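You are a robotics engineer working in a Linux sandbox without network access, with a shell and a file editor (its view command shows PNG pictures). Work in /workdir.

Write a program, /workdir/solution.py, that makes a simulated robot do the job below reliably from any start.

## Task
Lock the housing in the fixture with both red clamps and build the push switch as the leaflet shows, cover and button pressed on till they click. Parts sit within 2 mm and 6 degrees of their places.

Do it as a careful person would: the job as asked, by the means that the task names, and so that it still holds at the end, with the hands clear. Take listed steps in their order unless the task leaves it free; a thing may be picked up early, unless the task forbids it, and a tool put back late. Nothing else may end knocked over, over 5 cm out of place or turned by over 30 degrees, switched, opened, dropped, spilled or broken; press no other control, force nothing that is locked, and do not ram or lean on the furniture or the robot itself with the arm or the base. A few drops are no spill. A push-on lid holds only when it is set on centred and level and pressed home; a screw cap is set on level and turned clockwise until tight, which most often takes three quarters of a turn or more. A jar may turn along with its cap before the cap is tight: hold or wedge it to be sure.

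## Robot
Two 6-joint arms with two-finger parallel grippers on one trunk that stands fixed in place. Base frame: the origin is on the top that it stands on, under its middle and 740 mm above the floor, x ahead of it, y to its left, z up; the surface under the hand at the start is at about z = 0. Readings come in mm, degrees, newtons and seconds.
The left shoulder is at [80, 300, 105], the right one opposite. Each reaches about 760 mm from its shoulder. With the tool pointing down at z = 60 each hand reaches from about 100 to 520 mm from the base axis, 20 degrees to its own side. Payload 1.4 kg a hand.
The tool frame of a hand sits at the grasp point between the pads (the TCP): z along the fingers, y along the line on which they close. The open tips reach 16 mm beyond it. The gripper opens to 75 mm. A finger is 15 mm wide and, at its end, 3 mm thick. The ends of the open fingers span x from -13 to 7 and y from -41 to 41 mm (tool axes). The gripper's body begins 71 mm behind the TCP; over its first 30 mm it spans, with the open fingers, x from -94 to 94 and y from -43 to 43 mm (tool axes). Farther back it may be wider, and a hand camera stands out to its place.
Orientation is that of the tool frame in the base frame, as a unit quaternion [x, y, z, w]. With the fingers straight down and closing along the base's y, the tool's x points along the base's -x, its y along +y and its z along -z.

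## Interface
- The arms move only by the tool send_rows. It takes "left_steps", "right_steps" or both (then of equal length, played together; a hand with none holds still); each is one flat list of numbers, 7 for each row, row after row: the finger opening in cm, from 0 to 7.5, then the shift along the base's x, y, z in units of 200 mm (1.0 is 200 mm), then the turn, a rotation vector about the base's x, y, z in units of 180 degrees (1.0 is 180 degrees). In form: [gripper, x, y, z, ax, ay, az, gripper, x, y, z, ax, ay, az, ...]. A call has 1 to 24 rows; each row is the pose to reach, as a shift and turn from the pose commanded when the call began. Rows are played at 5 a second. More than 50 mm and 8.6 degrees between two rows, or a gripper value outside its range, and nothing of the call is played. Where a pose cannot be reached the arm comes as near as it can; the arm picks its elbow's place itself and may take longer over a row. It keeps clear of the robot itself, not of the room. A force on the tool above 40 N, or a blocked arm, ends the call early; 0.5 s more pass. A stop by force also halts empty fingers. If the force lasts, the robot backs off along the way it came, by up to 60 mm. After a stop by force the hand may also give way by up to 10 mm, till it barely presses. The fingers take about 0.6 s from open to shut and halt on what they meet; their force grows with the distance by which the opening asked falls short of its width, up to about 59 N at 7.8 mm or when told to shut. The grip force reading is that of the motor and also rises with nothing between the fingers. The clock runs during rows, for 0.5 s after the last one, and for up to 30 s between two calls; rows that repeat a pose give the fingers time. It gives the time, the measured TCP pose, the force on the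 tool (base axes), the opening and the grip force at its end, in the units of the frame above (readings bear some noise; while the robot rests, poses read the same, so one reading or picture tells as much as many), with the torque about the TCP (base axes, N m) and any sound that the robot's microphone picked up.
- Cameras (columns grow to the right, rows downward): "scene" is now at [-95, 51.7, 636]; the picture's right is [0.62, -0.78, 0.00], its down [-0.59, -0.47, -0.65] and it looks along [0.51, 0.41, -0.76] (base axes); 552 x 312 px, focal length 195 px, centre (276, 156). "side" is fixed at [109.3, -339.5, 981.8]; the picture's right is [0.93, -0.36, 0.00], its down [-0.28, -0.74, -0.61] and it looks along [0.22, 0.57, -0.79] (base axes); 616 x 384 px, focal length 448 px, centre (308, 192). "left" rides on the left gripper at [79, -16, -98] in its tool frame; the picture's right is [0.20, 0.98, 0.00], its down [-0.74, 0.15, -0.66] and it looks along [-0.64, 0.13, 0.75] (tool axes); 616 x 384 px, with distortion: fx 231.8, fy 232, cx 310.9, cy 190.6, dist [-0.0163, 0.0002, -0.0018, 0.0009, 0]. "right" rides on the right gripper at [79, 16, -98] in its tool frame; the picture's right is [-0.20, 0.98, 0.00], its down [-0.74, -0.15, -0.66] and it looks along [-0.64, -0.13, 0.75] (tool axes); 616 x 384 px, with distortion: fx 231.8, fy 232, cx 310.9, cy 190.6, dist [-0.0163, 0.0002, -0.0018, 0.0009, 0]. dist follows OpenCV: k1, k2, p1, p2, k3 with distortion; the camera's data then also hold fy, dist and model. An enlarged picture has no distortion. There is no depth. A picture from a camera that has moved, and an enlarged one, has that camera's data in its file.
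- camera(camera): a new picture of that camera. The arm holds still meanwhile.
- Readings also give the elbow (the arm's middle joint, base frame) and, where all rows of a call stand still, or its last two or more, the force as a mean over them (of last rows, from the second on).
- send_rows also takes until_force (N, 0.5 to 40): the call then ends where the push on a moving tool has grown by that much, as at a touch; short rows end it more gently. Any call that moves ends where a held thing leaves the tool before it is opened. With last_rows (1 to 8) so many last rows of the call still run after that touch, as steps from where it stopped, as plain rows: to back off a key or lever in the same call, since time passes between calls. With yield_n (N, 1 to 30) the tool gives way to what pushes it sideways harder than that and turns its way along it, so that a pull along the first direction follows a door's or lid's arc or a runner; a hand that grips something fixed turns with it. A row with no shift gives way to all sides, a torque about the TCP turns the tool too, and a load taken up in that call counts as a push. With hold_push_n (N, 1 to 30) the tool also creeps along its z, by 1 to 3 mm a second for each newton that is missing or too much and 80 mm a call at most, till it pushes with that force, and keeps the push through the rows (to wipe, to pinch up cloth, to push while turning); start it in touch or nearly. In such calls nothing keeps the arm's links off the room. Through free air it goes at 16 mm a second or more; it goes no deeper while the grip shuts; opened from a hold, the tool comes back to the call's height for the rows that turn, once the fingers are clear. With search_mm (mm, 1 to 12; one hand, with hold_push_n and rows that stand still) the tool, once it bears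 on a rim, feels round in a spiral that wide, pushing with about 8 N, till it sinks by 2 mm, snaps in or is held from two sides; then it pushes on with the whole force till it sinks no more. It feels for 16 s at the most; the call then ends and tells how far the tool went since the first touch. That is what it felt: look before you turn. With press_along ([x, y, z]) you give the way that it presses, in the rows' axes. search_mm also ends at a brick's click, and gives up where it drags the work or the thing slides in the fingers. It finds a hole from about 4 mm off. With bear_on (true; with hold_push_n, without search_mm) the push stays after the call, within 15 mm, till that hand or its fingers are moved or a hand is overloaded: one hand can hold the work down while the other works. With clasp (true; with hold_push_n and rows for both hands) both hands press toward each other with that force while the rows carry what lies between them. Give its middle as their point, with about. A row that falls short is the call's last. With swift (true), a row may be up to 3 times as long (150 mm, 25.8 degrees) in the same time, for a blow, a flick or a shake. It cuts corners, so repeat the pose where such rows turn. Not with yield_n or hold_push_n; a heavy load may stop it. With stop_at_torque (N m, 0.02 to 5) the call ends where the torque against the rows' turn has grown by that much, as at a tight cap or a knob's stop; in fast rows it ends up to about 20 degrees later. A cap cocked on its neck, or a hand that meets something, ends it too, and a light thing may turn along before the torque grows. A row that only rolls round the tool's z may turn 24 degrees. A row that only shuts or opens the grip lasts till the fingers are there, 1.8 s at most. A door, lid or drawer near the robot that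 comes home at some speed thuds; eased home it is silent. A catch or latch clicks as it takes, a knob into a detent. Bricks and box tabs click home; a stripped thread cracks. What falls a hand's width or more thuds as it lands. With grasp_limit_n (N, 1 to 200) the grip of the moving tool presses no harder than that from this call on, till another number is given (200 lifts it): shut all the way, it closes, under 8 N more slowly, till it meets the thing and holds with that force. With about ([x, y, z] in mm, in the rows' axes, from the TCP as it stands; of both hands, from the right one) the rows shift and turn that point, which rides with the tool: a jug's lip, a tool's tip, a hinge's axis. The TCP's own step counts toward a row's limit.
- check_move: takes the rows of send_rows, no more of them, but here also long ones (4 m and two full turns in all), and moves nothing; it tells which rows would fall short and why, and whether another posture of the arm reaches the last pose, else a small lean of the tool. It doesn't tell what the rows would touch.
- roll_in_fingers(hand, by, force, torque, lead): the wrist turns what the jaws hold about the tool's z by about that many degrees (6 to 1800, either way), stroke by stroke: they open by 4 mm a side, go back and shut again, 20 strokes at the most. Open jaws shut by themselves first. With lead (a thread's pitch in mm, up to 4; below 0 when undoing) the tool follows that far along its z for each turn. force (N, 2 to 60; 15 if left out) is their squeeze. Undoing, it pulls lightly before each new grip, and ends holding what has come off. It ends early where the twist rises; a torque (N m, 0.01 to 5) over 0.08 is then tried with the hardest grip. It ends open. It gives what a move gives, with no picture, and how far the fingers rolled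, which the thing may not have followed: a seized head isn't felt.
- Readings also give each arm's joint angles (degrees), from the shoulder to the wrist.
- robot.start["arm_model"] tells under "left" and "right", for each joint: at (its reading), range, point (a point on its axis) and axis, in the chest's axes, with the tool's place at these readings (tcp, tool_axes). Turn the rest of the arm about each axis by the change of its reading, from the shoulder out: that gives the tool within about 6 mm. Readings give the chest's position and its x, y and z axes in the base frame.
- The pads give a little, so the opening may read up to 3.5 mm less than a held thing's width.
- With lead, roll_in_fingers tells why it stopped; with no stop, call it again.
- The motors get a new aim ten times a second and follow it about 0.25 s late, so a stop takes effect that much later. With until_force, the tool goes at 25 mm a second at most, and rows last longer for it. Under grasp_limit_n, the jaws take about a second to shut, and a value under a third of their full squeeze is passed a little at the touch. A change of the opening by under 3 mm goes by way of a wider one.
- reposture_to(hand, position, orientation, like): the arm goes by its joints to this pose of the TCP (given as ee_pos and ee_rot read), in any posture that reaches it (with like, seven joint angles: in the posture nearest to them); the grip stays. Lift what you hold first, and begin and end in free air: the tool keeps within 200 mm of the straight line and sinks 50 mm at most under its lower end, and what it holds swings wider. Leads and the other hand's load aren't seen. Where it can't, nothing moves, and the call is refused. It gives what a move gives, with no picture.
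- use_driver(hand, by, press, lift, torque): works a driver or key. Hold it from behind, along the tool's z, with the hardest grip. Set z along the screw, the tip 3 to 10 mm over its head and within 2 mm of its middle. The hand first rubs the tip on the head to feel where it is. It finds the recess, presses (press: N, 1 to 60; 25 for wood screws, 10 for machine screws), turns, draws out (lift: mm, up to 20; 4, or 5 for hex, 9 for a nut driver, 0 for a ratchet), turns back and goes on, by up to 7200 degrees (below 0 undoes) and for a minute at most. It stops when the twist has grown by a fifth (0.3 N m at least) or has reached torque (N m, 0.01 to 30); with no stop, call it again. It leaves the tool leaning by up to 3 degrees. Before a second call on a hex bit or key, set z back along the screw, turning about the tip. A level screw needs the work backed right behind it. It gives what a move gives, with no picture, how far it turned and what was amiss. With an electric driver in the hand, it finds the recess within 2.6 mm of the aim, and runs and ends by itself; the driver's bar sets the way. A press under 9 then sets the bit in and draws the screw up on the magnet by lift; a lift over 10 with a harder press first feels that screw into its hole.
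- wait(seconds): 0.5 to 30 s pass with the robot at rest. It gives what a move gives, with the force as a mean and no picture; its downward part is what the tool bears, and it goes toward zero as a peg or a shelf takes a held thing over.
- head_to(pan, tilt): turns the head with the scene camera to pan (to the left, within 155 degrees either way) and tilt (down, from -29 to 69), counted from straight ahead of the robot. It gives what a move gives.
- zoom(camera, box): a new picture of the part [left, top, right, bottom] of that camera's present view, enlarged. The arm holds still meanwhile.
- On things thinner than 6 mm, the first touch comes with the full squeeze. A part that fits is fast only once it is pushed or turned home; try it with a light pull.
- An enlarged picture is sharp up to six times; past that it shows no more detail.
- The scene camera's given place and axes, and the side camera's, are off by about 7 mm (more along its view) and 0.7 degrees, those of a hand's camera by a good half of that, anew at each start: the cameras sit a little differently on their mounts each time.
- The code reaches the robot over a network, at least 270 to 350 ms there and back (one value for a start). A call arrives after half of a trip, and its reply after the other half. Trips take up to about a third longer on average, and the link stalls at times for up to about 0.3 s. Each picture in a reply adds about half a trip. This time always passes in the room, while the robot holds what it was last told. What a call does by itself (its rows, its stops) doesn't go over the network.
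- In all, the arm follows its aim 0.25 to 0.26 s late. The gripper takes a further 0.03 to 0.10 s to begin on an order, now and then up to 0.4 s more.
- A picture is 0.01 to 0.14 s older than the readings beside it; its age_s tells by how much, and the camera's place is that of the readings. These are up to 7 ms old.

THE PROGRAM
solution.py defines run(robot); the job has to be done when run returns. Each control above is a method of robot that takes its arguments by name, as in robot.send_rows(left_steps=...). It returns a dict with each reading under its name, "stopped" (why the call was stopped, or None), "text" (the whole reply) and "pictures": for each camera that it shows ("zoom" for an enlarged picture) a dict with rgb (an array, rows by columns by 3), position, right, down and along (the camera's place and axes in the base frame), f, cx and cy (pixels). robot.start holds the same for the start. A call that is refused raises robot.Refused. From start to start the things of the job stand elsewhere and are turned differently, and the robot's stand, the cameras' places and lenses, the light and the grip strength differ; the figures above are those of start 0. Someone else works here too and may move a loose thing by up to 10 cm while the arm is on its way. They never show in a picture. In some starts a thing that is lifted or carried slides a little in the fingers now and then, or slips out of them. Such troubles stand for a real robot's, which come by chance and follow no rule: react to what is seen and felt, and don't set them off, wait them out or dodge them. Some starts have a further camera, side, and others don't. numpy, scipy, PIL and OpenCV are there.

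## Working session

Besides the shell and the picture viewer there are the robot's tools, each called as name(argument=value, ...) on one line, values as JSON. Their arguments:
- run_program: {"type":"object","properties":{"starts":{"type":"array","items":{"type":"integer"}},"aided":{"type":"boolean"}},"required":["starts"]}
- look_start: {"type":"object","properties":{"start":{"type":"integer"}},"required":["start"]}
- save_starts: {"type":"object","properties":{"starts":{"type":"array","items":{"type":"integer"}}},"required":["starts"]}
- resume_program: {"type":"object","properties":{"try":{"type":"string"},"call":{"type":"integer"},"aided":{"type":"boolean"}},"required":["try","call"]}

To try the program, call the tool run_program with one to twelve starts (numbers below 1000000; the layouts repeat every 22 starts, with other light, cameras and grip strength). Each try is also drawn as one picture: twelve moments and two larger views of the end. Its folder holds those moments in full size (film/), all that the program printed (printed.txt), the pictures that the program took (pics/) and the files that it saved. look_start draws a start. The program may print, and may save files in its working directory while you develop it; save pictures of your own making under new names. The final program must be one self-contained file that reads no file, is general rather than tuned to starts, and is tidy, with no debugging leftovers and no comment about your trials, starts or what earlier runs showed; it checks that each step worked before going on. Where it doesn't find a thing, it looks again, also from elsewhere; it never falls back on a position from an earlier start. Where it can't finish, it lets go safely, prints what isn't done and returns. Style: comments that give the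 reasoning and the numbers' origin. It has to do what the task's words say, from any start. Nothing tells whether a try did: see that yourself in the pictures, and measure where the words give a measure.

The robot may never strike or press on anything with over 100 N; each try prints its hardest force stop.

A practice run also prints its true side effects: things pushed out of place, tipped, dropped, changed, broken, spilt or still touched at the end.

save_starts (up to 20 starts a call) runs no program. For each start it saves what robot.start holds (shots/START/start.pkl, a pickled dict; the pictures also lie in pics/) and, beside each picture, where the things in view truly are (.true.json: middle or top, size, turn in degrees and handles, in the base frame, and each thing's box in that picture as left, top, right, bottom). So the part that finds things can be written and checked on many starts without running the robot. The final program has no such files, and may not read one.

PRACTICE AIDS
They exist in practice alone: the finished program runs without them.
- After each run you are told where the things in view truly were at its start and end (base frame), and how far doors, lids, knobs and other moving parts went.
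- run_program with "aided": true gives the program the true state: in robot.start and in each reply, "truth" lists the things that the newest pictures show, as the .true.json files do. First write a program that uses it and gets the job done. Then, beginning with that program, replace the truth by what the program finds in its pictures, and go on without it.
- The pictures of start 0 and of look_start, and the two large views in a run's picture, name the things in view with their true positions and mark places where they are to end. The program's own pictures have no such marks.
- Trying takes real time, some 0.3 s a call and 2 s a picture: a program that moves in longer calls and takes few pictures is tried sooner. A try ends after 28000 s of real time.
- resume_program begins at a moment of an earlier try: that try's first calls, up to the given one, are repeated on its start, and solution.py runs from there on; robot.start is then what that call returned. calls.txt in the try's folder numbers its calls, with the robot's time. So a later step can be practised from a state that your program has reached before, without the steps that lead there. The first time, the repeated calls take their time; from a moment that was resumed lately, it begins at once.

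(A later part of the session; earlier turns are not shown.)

```bash
cd /workdir && ls && wc -l parts/*.py
```

```text
KEEP
__pycache__
ba.py
ba2.py
ba3.py
cal0.py
cal1.py
cal2.py
dims.py
dimsfinger.py
dimsfix.py
fr.py
fr2.py
harness.py
layouts.json
lib.py
mktruth.py
mont.py
parts
pics
runs
shots
solution.py
src
start0
stiff.py
t1.py
t2.py
t3.py
t4.py
t5.py
t6.py
t7.py
tab.py
v
  102 parts/10_geom.py
  154 parts/20_shape.py
  149 parts/25_body.py
  155 parts/30_models.py
  123 parts/40_fit.py
  109 parts/45_search.py
  116 parts/50_belief.py
  190 parts/60_arm.py
  208 parts/70_cell.py
  211 parts/80_handling.py
 1517 total
```

```bash
cd /workdir && cat parts/10_geom.py parts/20_shape.py parts/25_body.py parts/30_models.py
```

```text
from collections import namedtuple
from itertools import product

import cv2
import numpy as np
from scipy import ndimage
from scipy.sparse import csgraph
from scipy.spatial import ConvexHull
from scipy.spatial.transform import Rotation


# ======================================================================================
# Rigid transforms.  Millimetres and degrees throughout; a twist is [shift, rotation vector].
# ======================================================================================

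def rot_x(degrees):
    c, s = np.cos(np.radians(degrees)), np.sin(np.radians(degrees))
    return np.array([[1, 0, 0], [0, c, -s], [0, s, c]])


def rot_y(degrees):
    c, s = np.cos(np.radians(degrees)), np.sin(np.radians(degrees))
    return np.array([[c, 0, s], [0, 1, 0], [-s, 0, c]])


def rot_z(degrees):
    c, s = np.cos(np.radians(degrees)), np.sin(np.radians(degrees))
    return np.array([[c, -s, 0], [s, c, 0], [0, 0, 1]])


def pose(R=None, p=(0, 0, 0)):
    T = np.eye(4)
    if R is not None:
        T[:3, :3] = R
    T[:3, 3] = p
    return T


def shift(x=0.0, y=0.0, z=0.0):
    return pose(None, (x, y, z))


def upright(x, y, yaw, z=0.0):
    return pose(rot_z(yaw), (x, y, z))


def inv(T):
    return pose(T[:3, :3].T, -T[:3, :3].T @ T[:3, 3])


def apply(T, points):
    return np.asarray(points, float) @ T[:3, :3].T + T[:3, 3]


def from_twist(x):
    return pose(cv2.Rodrigues(np.radians(np.asarray(x[3:], float)))[0], x[:3])


def to_twist(T):
    return np.r_[T[:3, 3], Rotation.from_matrix(T[:3, :3]).as_rotvec(degrees=True)]


def adjoint(T):
    """Matrix that carries a small twist from the frame T into T's parent frame."""
    R, (x, y, z) = T[:3, :3], T[:3, 3]
    A = np.zeros((6, 6))
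    A[:3, :3] = A[3:, 3:] = R
    A[:3, 3:] = np.radians(np.array([[0, -z, y], [z, 0, -x], [-y, x, 0]]) @ R)
    return A


def spread(*sigmas):
    """Covariance of independent errors."""
    return np.diag(np.square(np.array(sigmas, float)))


def yaw_of(T):
    return np.degrees(np.arctan2(T[1, 0], T[0, 0]))


def tilt_of(T):
    return np.degrees(np.arccos(np.clip(T[2, 2], -1, 1)))


def wrap(degrees, period=360):
    return (degrees + period / 2) % period - period / 2


def unit(v):
    return v / (np.linalg.norm(v, axis=-1, keepdims=True) + 1e-12)


def norm(v):
    return float(np.linalg.norm(v))


def off_segment(points, a, b):
    """Distance of points from the straight piece between a and b."""
    points, along = points - a, np.subtract(b, a)
    t = np.clip((points * along).sum(-1, keepdims=True) / np.square(along).sum(-1, keepdims=True), 0, 1)
    return np.linalg.norm(points - t * along, axis=-1)


# ======================================================================================
# Wire-frame shapes
# ======================================================================================

def box(width, depth, corner=0.01, key=None):
    """Outline of a box with cut corners, as its distance from the middle every 45 degrees.
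    The larger key cut lies at the corner (-x, -y)."""
    a, b = width / 2, depth / 2
    slant = (a + b - corner) / np.sqrt(2)
    keyed = slant if key is None else (a + b - key) / np.sqrt(2)
    return np.array([a, slant, b, slant, a, keyed, b, slant])


def disc(radius, sides=24):
    return np.full(sides, float(radius))


class Solid:
    """A convex body, given by its corners and its bounding planes."""

    def __init__(self, corners, planes):
        self.corners, self.planes = corners, planes
        self.middle = (corners.min(0) + corners.max(0)) / 2
        self.radius = np.linalg.norm(corners - self.middle, axis=1).max()

    def moved(self, T):
        normals = self.planes[:, :3] @ T[:3, :3].T
        return Solid(apply(T, self.corners), np.c_[normals, self.planes[:, 3] + normals @ T[:3, 3]])

    def distance(self, points):
        """Never more than the true distance, so it errs on the safe side."""
        return (points @ self.planes[:, :3].T - self.planes[:, 3]).max(-1)

    def hides(self, points, eye):
        """Which of the points lie behind or inside the body, seen from the eye."""
        start = points @ self.planes[:, :3].T - self.planes[:, 3]
        rate = (self.planes[:, :3] @ eye - self.planes[:, 3]) - start
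        t = -start / np.where(np.abs(rate) < 1e-9, 1e-9, rate)
        enter = np.where(rate < 0, t, 0).max(1)
        leave = np.where(rate >= 0, t, 1).min(1)
        return np.maximum(enter, 0) < np.minimum(leave, 1)


def hidden(points, eye, solids):
    """Which of the points are hidden by any of the bodies.  Only rays that pass near one are traced."""
    result = np.zeros(len(points), bool)
    if len(solids) and len(points):
        toward = np.array([solid.middle for solid in solids]) - eye
        tangent = np.square(toward).sum(1) - np.square([solid.radius for solid in solids])
        near = toward @ unit(points - eye).T > np.where(tangent > 0, np.sqrt(np.abs(tangent)), -np.inf)[:, None]
        for k in np.flatnonzero(near.any(1)):
            result[near[k]] |= solids[k].hides(points[near[k]], eye)
    return result


def hull(points):
    points = np.array(points, float)
    planes = np.unique(np.round(ConvexHull(points).equations, 6), axis=0)
    return Solid(points, planes * [1, 1, 1, -1])


def block(xs, ys, zs):
    return hull([(x, y, z) for x in xs for y in ys for z in zs])


class Shape:
    """The edges of a thing as sample points, each with its direction and the normals of the two
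    faces that meet there, plus the convex bodies that can hide them."""

    def __init__(self, step):
        self.step = step
        self.samples = np.zeros((0, 15))
        self.solids = []

    def edge(self, a, b, normal_a, normal_b, outline_only=False, sunk=0.0):
        length = norm(b - a)
        if length < 0.15:
            return
        n = int(np.ceil(length / self.step))
        t = (np.arange(n)[:, None] + 0.5) / n
        rest = np.array([*(b - a) / length, *normal_a, *normal_b, outline_only, sunk, length / n])
        self.samples = np.vstack([self.samples, np.hstack([a + t * (b - a), np.tile(rest, (n, 1))])])

    def sweep(self, outline, profile, at, sunk=0.0):
        """Sweep a profile of (height, inset) points round an outline.  The profile runs so that
        the material lies to its inner side: up an outer wall, inward over a top, down a pocket."""
        angles = np.radians(360 * np.arange(len(outline)) / len(outline))
        out = np.c_[np.cos(angles), np.sin(angles), 0 * angles]
        side = np.c_[-np.sin(angles), np.cos(angles), 0 * angles]
        rings = []
        for z, inset in profile:
            d = outline - inset
            along = (np.roll(d, -1) - d * np.cos(angles[1])) / np.sin(angles[1])
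            rings.append(apply(at, out * d[:, None] + side * along[:, None] + [0, 0, z]))
        normals = [unit(out * (z1 - z0) + [0, 0, i1 - i0]) @ at[:3, :3].T
                   for (z0, i0), (z1, i1) in zip(profile, profile[1:])]
        for j in range(1, len(profile) - 1):
            # A bevel is lit much like the top beside it, so their common edge shows only as an outline.
            slopes = sorted(n[0] @ at[:3, 2] for n in normals[j - 1:j + 1])
            faint = 0.5 < slopes[0] < 0.9
            for k in range(len(outline)):
                a, b = rings[j][k - 1], rings[j][k]
                if (b - a) @ at[:3, :3] @ side[k] > 0:
                    self.edge(a, b, normals[j - 1][k], normals[j][k], faint, sunk)
                if profile[j + 1][0] - profile[j][0] > 3:
                    self.edge(b, rings[j + 1][k], normals[j][k], normals[j][(k + 1) % len(outline)],
                              outline_only=len(outline) > 8)
        return rings

    def body(self, outline, bottom, top, bevel=0.0, foot=0.0, at=np.eye(4)):
        """An upright prism; bevel and foot are the 45 degree cuts round its top and bottom."""
        profile = [(bottom, foot + 1), (bottom, foot)] + [(bottom + foot, 0)] * bool(foot)
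        profile += [(top - bevel, 0)] * bool(bevel) + [(top, bevel), (top, bevel + 1)]
        self.solids.append(hull(np.concatenate(self.sweep(outline, profile, at)[1:-1])))

    def mark(self, outline, at):
        """An outline on a flat face: a screw, an inlay or the rim of a hole."""
        self.sweep(outline, [(0, -1), (0, 0), (0, 1)], at)

    def pocket(self, outline, lead_in, at):
        """The rim of a pocket with a 45 degree lead-in."""
        self.sweep(outline, [(0, -lead_in - 1), (0, -lead_in), (-lead_in, 0), (-lead_in - 1, 0)], at, sunk=4.0)

    def slab(self, corners, thickness):
        """A flat convex piece, given by the corners of its face, anticlockwise as seen from outside."""
        corners = np.array(corners, float)
        normal = unit(np.cross(corners[1] - corners[0], corners[2] - corners[1]))
        for a, b in zip(corners, np.roll(corners, -1, 0)):
            side = unit(np.cross(b - a, normal))
            self.edge(a, b, side, normal)
            self.edge(a - thickness * normal, b - thickness * normal, side, -normal, outline_only=True)
        self.solids.append(hull(np.r_[corners, corners - thickness * normal]))

    def visible(self, eye, T=np.eye(4), others=()):
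        """Mask of the samples seen from the eye, with the shape at T among other bodies."""
        s, own_eye = self.samples, apply(inv(T), eye)
        ray = unit(own_eye - s[:, :3])
        facing_a, facing_b = (ray * s[:, 6:9]).sum(1), (ray * s[:, 9:12]).sum(1)
        seen = np.where(s[:, 12] > 0, facing_a * facing_b < 0, np.maximum(facing_a, facing_b) > 0.03)
        lifted = s[:, :3] + ray * (0.6 + s[:, 13:14])
        seen[seen] = ~hidden(lifted[seen], own_eye, self.solids)
        seen[seen] = ~hidden(apply(T, lifted[seen]), eye, others)
        return seen

    def thinned(self, count):
        shape = Shape(self.step)
        shape.samples, shape.solids = self.samples[::1 + len(self.samples) // count], self.solids
        return shape

    @property
    def corners(self):
        return np.concatenate([solid.corners for solid in self.solids])

# ======================================================================================
# The robot's build.  Lengths are those of robot.start["arm_model"]; joints count from the upright
# upper arm, the level forearm and the hand that points straight down.
# ======================================================================================

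SIDES = {"left": 1, "right": -1}
OTHER = {"left": "right", "right": "left"}
UPPER_ARM, FOREARM, WRIST = 264.0, (245.0, 60.0), 74.0
TOOL_OFFSET = np.array([44.0, 0.0, 166.3])          # from the wrist to the TCP, in tool axes
DOWN = np.diag([-1.0, 1.0, -1.0])
JOINT_AXES = (2, 1, 1, 1, 0, 2)
# The ranges less 2 degrees; shoulder and elbow also keep the arm well away from its singular postures.
JOINT_LOW = np.array([-148, -52, -67, -178, -88, -118.0])
JOINT_HIGH = np.array([148, 118, 85, -2, 88, 118.0])
PARKED = np.array([0, -44, 37, -30, 0, 0.0])        # folded as far as the hand camera allows
TIP = 15.4                                          # the fingertips lie this far beyond the TCP
FULL_OPENING = 75.0


def shoulder(side):
    return np.array([60.0, 300.0 * SIDES[side], 105.0])


def link_frames(side, joints):
    """Frames of the six links and of the tool, for one set of joint angles or an array of them."""
    angles = np.radians(np.asarray(joints, float))
    origins = (shoulder(side), (20, 0, 0), (0, 0, UPPER_ARM), (FOREARM[0], 0, FOREARM[1]), (0, 0, -WRIST), (0, 0, 0))
    frames, T = [], np.eye(4)
    for j, (axis, origin) in enumerate(zip(JOINT_AXES, origins)):
        a, b = (axis + 1) % 3, (axis + 2) % 3
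        step = np.tile(pose(None, origin), angles.shape[:-1] + (1, 1))
        step[..., a, a] = step[..., b, b] = np.cos(angles[..., j])
        step[..., b, a] = np.sin(angles[..., j])
        step[..., a, b] = -step[..., b, a]
        T = T @ step
        frames.append(T)
    return frames + [T @ pose(DOWN, DOWN @ TOOL_OFFSET)]


def tool_frame(side, joints):
    return link_frames(side, joints)[-1]


def joints_at(side, T):
    """Joint angles (elbow up) for one tool pose or an array of them; NaN where it is too far."""
    R = T[..., :3, :3]
    w = T[..., :3, 3] - R @ TOOL_OFFSET - shoulder(side)
    heading = np.arctan2(w[..., 1], w[..., 0])
    c, s = np.cos(heading)[..., None], np.sin(heading)[..., None]
    M = R @ DOWN
    ahead, aside = c * M[..., 0, :] + s * M[..., 1, :], c * M[..., 1, :] - s * M[..., 0, :]
    pitch = np.arctan2(ahead[..., 2], M[..., 2, 2])
    r = np.hypot(w[..., 0], w[..., 1]) + WRIST * np.sin(pitch) - 20
    z = w[..., 2] + WRIST * np.cos(pitch)
    span, fore = np.hypot(r, z), np.hypot(*FOREARM)
    with np.errstate(invalid="ignore"):
        lean = np.pi / 2 - np.arctan2(z, r) - np.arccos((span ** 2 + UPPER_ARM ** 2 - fore ** 2) / (2 * span * UPPER_ARM))
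        elbow = (np.pi / 2 + np.arctan2(FOREARM[1], FOREARM[0])
                 - np.arccos((UPPER_ARM ** 2 + fore ** 2 - span ** 2) / (2 * UPPER_ARM * fore)))
    return np.degrees(np.stack([heading, lean, elbow, pitch - lean - elbow, np.arcsin(np.clip(-aside[..., 2], -1, 1)),
                                np.arctan2(aside[..., 0], aside[..., 1])], -1))


def joint_room(joints):
    """Degrees left to the nearest end of a joint."""
    return np.nan_to_num(np.minimum(joints - JOINT_LOW, JOINT_HIGH - joints).min(-1), nan=-99)


# Cross-sections of a finger as (z, x of its back edge, thickness); its straight edge lies at x = 6.
FINGER = ((TIP, -6, 2.8), (-10, -26, 7.3), (-22, -42, 12.5), (-52, -95, 27))


def finger_section(section, opening, finger):
    z, back, thickness = section
    return [(x, finger * (opening / 2 + t), z) for x in (6, back) for t in (0, thickness)]


def finger_solids(opening):
    return [hull(finger_section(a, opening, finger) + finger_section(b, opening, finger))
            for finger in (-1, 1) for a, b in zip(FINGER, FINGER[1:])]


def finger_shape(opening):
    """The edges near the fingertips that a hand camera sees as an outline."""
    shape = Shape(1.0)
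    for finger in (-1, 1):
        cap, tip, kink, front, heel, back = (np.array([x, finger * (opening / 2 + t), z]) for x, t, z in (
            (6.45, 0.94, 14.43), (5.87, 2.82, 15.06), (5.96, 7.14, -9.24), (6, 0, 15.35), (-5.9, 0, 15.2), (-26, 0, -10.46)))
        for a, b, normal in ((cap, tip, (1, 0, 0)), (tip, kink, (1, 0, 0)),
                             (front, heel, (0, -finger, 0)), (heel, back, (0, -finger, 0))):
            shape.edge(a, b, normal, normal)
    return shape


def camera_corners(camera):
    """The hand camera is a 28 mm cube behind its lens."""
    return apply(camera, [(x, y, z) for x in (-14, 14) for y in (-14, 14) for z in (-28, 0)])


def hand_balls(opening, camera):
    """The hand as balls (x, y, z, radius) in the tool frame; they lie closest at the fingertips."""
    zs, backs, thicknesses = np.array(FINGER)[::-1].T
    points = []
    for z in (TIP, 12, 8, 3, -3, -10, -20, -31, -42, -52):
        back, thickness = np.interp(z, zs, backs), np.interp(z, zs, thicknesses)
        for x in np.linspace(back, 6, 3 if z > -15 else 5):
            points += [(x, finger * (opening / 2 + t), z) for finger in (-1, 1) for t in (0, thickness)]
    rail = max(50, opening / 2 + 33)
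    points += [(x, y, z) for x in (-98, -46, 6) for y in (-rail, 0, rail) for z in (-55, -85)]
    points += list(camera_corners(camera))
    balls = [(*p, 0) for p in points] + [(x, camera[1, 3] * (x + 44) / 123, -115, 9) for x in (0, 25, 50)]
    balls = np.array(balls + [(-44, 0, z, 34) for z in (-110, -140, -166, -200, -240)])
    balls[:, 3] += 0.05 * np.maximum(np.linalg.norm(balls[:, :3] - (0, 0, TIP), axis=1) - 30, 0)    # for 3 degrees of error
    return balls


def carried(frames, balls):
    """The middles of balls that ride with each of some frames."""
    return np.einsum("nij,mj->nmi", frames[:, :3, :3], balls[:, :3]) + frames[:, None, :3, 3]


# Balls round the forearm, in its own frame.
FOREARM_BALLS = np.array([(0, 0, 0, 48)] + [(x, 0, 60, 42) for x in (45, 95, 145, 195, 245)], float)


def arm_solids(side, joints, opening, camera):
    """One arm as convex bodies, as it hides things and stands in the other arm's way."""
    _, upper, fore, wrist, _, _, tool = link_frames(side, joints)
    rail = max(50, opening / 2 + 33)
    hand = finger_solids(opening) + [block((-98, 8), (-rail, rail), (-90, -52)), block((-78, -10), (-34, 34), (-200, -85)),
                                     block((-20, 85), sorted((0, 1.4 * camera[1, 3])), (-124, -106)), hull(camera_corners(camera))]
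    return [solid.moved(tool) for solid in hand] + [
        block((-36, 36), (-38, 38), (-30, UPPER_ARM + 36)).moved(upper),
        block((-36, 275), (-38, 38), (15, 98)).moved(fore), block((-42, 70), (-42, 42), (-120, 30)).moved(wrist)]


def column(x, y, radius, bottom, top):
    turns = np.radians(np.arange(0, 360, 30))
    return hull([(x + radius * np.cos(a), y + radius * np.sin(a), z) for a in turns for z in (bottom, top)])


# The pole that leans back from the origin up to the head, and the arms' bases with their plates.
STAND = [column(0, 0, 52, 0, 14), column(0, 0, 44, 0, 60),
         hull(np.r_[column(0, 0, 24, 0, 1).corners, column(-140, 0, 24, 450, 451).corners]),
         *[column(65, y, 50, 0, 142) for y in (-300, 300)], *[block((23, 97), (y - 101, y + 101), (0, 4)) for y in (-300, 300)]]
# The robot refuses to bring a hand into these capsules (two ends and a radius).
# They were measured with check_move and are right to about 10 mm.
GUARDS = [((0, 0, 0), (0, 0, 35), 54), ((0, 0, 0), (-140, 0, 450), 34), *[((70, y - 78, 40), (70, y + 78, 40), 38) for y in (-300, 300)]]
UPPER_ARM_GUARD = 42
# ======================================================================================
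# The things of the job.  Sizes were measured in close pictures of the hand cameras.
# Each frame has its origin under the middle of the thing.  In the built switch all are turned like
# the fixture: x from the left clamp to the right one, y to the back, where the teal sensor sits.
# ======================================================================================

NEST_FLOOR, NEST_TOP = 62.0, 66.0       # heights of the fixture's nest
HOUSING_TOP = 22.0
CLAMP_PIVOT = 83.0                      # from the middle of the nest
CLAMP_TOP = 98.0


def clamp_pose(end, angle):
    """Pose in the fixture of the left (end -1) or right (+1) clamp; it is open at 0 and shut at 90."""
    return upright(end * CLAMP_PIVOT, 0, -end * angle)


def clamp_shape():
    shape = Shape(1.5)
    shape.body(box(7.8, 29.6, 2), 75.3, CLAMP_TOP - 0.5, bevel=1.2, at=shift(y=-0.9))
    nose = [(-7.9, 9.8), (-7.9, -9.9), (-4.95, -26.7), (4.95, -26.7), (7.9, -9.9), (7.9, 9.8)]
    shape.slab([(x, y, 75.3) for x, y in nose], 6.0)
    return shape


def fixture_shape():
    shape = Shape(4.0)
    shape.body(box(330, 122, 8), 0, 9.5, bevel=0.5)
    shape.body(box(208, 104, 10), 47.3, 59, bevel=0.5)
    shape.body(box(146.5, 76, 6), 59, NEST_TOP, bevel=0.5)
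    shape.pocket(box(132.8, 56.8, key=12.2), 1.5, shift(z=NEST_TOP))
    shape.body(box(32, 12, 2), 64, 76, bevel=1.5, at=shift(-30, 45))
    for y in (-1, 1):
        for x in (-1, 0, 1):
            shape.mark(disc(2.1, 12), shift(45 * x, 33.45 * y, 66.2))
        for x in (-1, 1):
            shape.mark(disc(4.05, 12), shift(92 * x, 40 * y, 59.6))
            shape.mark(disc(5, 12), shift(153 * x, 49.5 * y, 10))
    # Uprights, motor and cable get no edges; they only hide things and stand in the way.
    for inner, outer in ((-104, -122), (104, 126)):
        shape.solids.append(hull([(x, y * half, z) for x in (inner, outer) for y in (-1, 1)
                                  for half, z in ((47, 0), (22, 64))]))
    shape.solids += [block((-104, 104), (-38, 38), (0, 47)), block((-192, -122), (-24, 24), (10, 66)),
                     block((-173, -141), (24, 86), (22, 56)), block((-169, -151), (86, 119), (0, 43))]
    return shape


def leaflet_shape():
    """An A3 sheet that leans back over its own foot."""
    shape = Shape(14.0)
    shape.slab([(-210, -96, 3), (210, -96, 3), (210, 51, 265), (-210, 51, 265)], 2.0)
    shape.slab([(-210, -96, 2), (210, -96, 2), (210, 96, 2), (-210, 96, 2)], 2.0)
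    return shape


def housing_shape():
    shape = Shape(2.5)
    shape.body(box(132, 56, 2, key=12), 0, 8, bevel=0.5, foot=0.8)
    shape.body(box(104, 56, 2), 8, 16, bevel=0.5)
    shape.body(box(98, 50.3), 16, HOUSING_TOP, bevel=1.0)
    shape.pocket(box(26.8, 29.8, key=6.2), 1.0, shift(0, -7, HOUSING_TOP))
    shape.pocket(disc(6.4), 1.0, shift(0, 17, HOUSING_TOP))
    for x in (-1, 1):
        shape.pocket(box(22.8, 29.8, key=6.2), 1.0, shift(34 * x, -7, HOUSING_TOP))
        shape.pocket(box(22.8, 9.8), 1.0, shift(34 * x, 17, HOUSING_TOP))
        shape.mark(disc(2.65, 12), shift(59 * x, 18, 8.4))
    return shape


def contact_shape():
    shape = Shape(1.3)
    shape.body(box(26, 29, 0.7, key=6), 0, 25, bevel=0.6, foot=1.0)
    shape.body(disc(3.5, 16), 25, 39, bevel=0.5)
    for x in (-1, 1):
        shape.mark(box(5, 14), shift(9.5 * x, 2, 25.05))
    return shape


def terminal_shape():
    shape = Shape(1.3)
    shape.body(box(22, 29, 0.7, key=6), 0, 25, bevel=0.5, foot=1.1)
    for y in (-8, 0, 8):
        shape.mark(disc(3.05, 16), shift(2.1, y, 25))
    return shape


def cord_grip_shape():
    shape = Shape(1.2)
    shape.body(box(22, 9, 0.8), 0, 23.5, bevel=0.5, foot=1.0)
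    for end in (-1, 1):
        shape.mark(disc(2.44, 12), shift(7.5 * end, 0, 24))
        shape.mark(disc(3.1, 16), pose(rot_x(90 * end), (0, -4.55 * end, 16.8)))
    return shape


def lamp_shape():
    shape = Shape(1.2)
    shape.body(disc(6), 0, 16, foot=1.0)
    shape.body(disc(5.8), 16, 32, bevel=2.0)
    return shape


def cover_shape():
    shape = Shape(2.2)
    shape.body(box(104, 56, 2), 0, 19, bevel=0.5)
    shape.mark(disc(7.05), shift(0, 17, 19))
    shape.mark(disc(4.7), shift(0, -7, 19))
    return shape


def button_shape():
    shape = Shape(1.5)
    shape.body(disc(12), 0, 15, bevel=1.6, foot=1.0)
    return shape

def lattice(xs, ys, zs):
    return np.array([(x, y, z) for x in np.linspace(*xs, 4) for y in np.linspace(*ys, 3) for z in zs], float)


class Kind:
    """What is known of a kind of thing.  Its tint (mean and spread of log red/green, log blue/green
    and log green, each less the bench's) shows at the coloured points; it looks the same after a
    turn by its period (0 if it is round); the grain (mm) is the step of a first, coarse search;
    the size is that of the block by which it is gripped."""

    def __init__(self, shape, tint, spreads, coloured, period, grain, size=None):
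        self.shape, self.sketch = shape, shape.thinned(250)
        self.tint, self.spreads, self.coloured = tint, spreads, coloured
        self.period, self.grain, self.size = period, grain, size
        self.corners = shape.corners[ConvexHull(shape.corners).vertices]
        self.radius = np.hypot(*self.corners[:, :2].T).max()

    def rests(self):
        """Its poses on a level surface: upright first, then on its sides and upside down."""
        turns = [np.eye(3), rot_x(90), rot_x(180)] + [rot_y(90)] * (self.period > 0)
        turns += [rot_x(-90), rot_y(-90)] * (self.period == 360)
        body = self.shape.solids[0].middle
        return [pose(R, (*-(R @ body)[:2], -(self.corners @ R.T)[:, 2].min())) for R in turns]


WHITE, RED = (0.14, -0.16, 0.55), (1.0, -0.12, -0.6)
SHEET = np.array([(x, -96 + 147 * t, 3 + 262 * t) for x in np.linspace(-195, 195, 7) for t in np.linspace(0.05, 0.95, 6)])
KINDS = {
    "fixture": Kind(fixture_shape(), (-0.95, -0.18, 0.17), (0.3, 0.08, 0.5), lattice((-40, -20), (43, 47), [73]), 360, 8),
    "leaflet": Kind(leaflet_shape(), WHITE, (0.05, 0.05, 0.5), SHEET, 360, 16),
    "clamp": Kind(clamp_shape(), RED, (0.3, 0.12, 0.5), lattice((-2, 2), (-12, 12), [80, 92]), 360, 2),
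    "housing": Kind(housing_shape(), (0.12, -0.09, 0.1), (0.05, 0.05, 0.5), lattice((-56, 56), (-24, 24), [7]), 360, 3, (132, 56, 16)),
    "contact unit": Kind(contact_shape(), (0.11, -0.09, -0.8), (0.08, 0.09, 0.4), lattice((-9, 9), (-11, 11), [4, 14]), 360, 2, (26, 29, 25)),
    "orange terminal": Kind(terminal_shape(), (0.8, -0.6, -0.35), (0.17, 0.17, 0.5), lattice((-8, 8), (-11, 11), [4, 20]), 360, 2, (22, 29, 25)),
    "green terminal": Kind(terminal_shape(), (-0.47, -0.6, -0.05), (0.15, 0.15, 0.5), lattice((-8, 8), (-11, 11), [4, 20]), 360, 2, (22, 29, 25)),
    "cord grip": Kind(cord_grip_shape(), (0.14, -0.14, 0.3), (0.05, 0.05, 0.35), lattice((-8, 8), (-2, 2), [4, 20]), 180, 1.5, (22, 9, 23.5)),
    "lamp": Kind(lamp_shape(), (0.48, -1.05, 0.15), (0.14, 0.35, 0.4), lattice((-2, 2), (-2, 2), [21, 28]), 0, 1.5, (11.6, 11.6, 32)),
    "cover": Kind(cover_shape(), WHITE, (0.05, 0.05, 0.3), lattice((-46, 46), (-23, 23), [4, 15]), 360, 3, (104, 56, 19)),
    "button": Kind(button_shape(), RED, (0.3, 0.12, 0.5), lattice((-7, 7), (-6, 6), [4, 11]), 0, 2, (24, 24, 14)),
}
```

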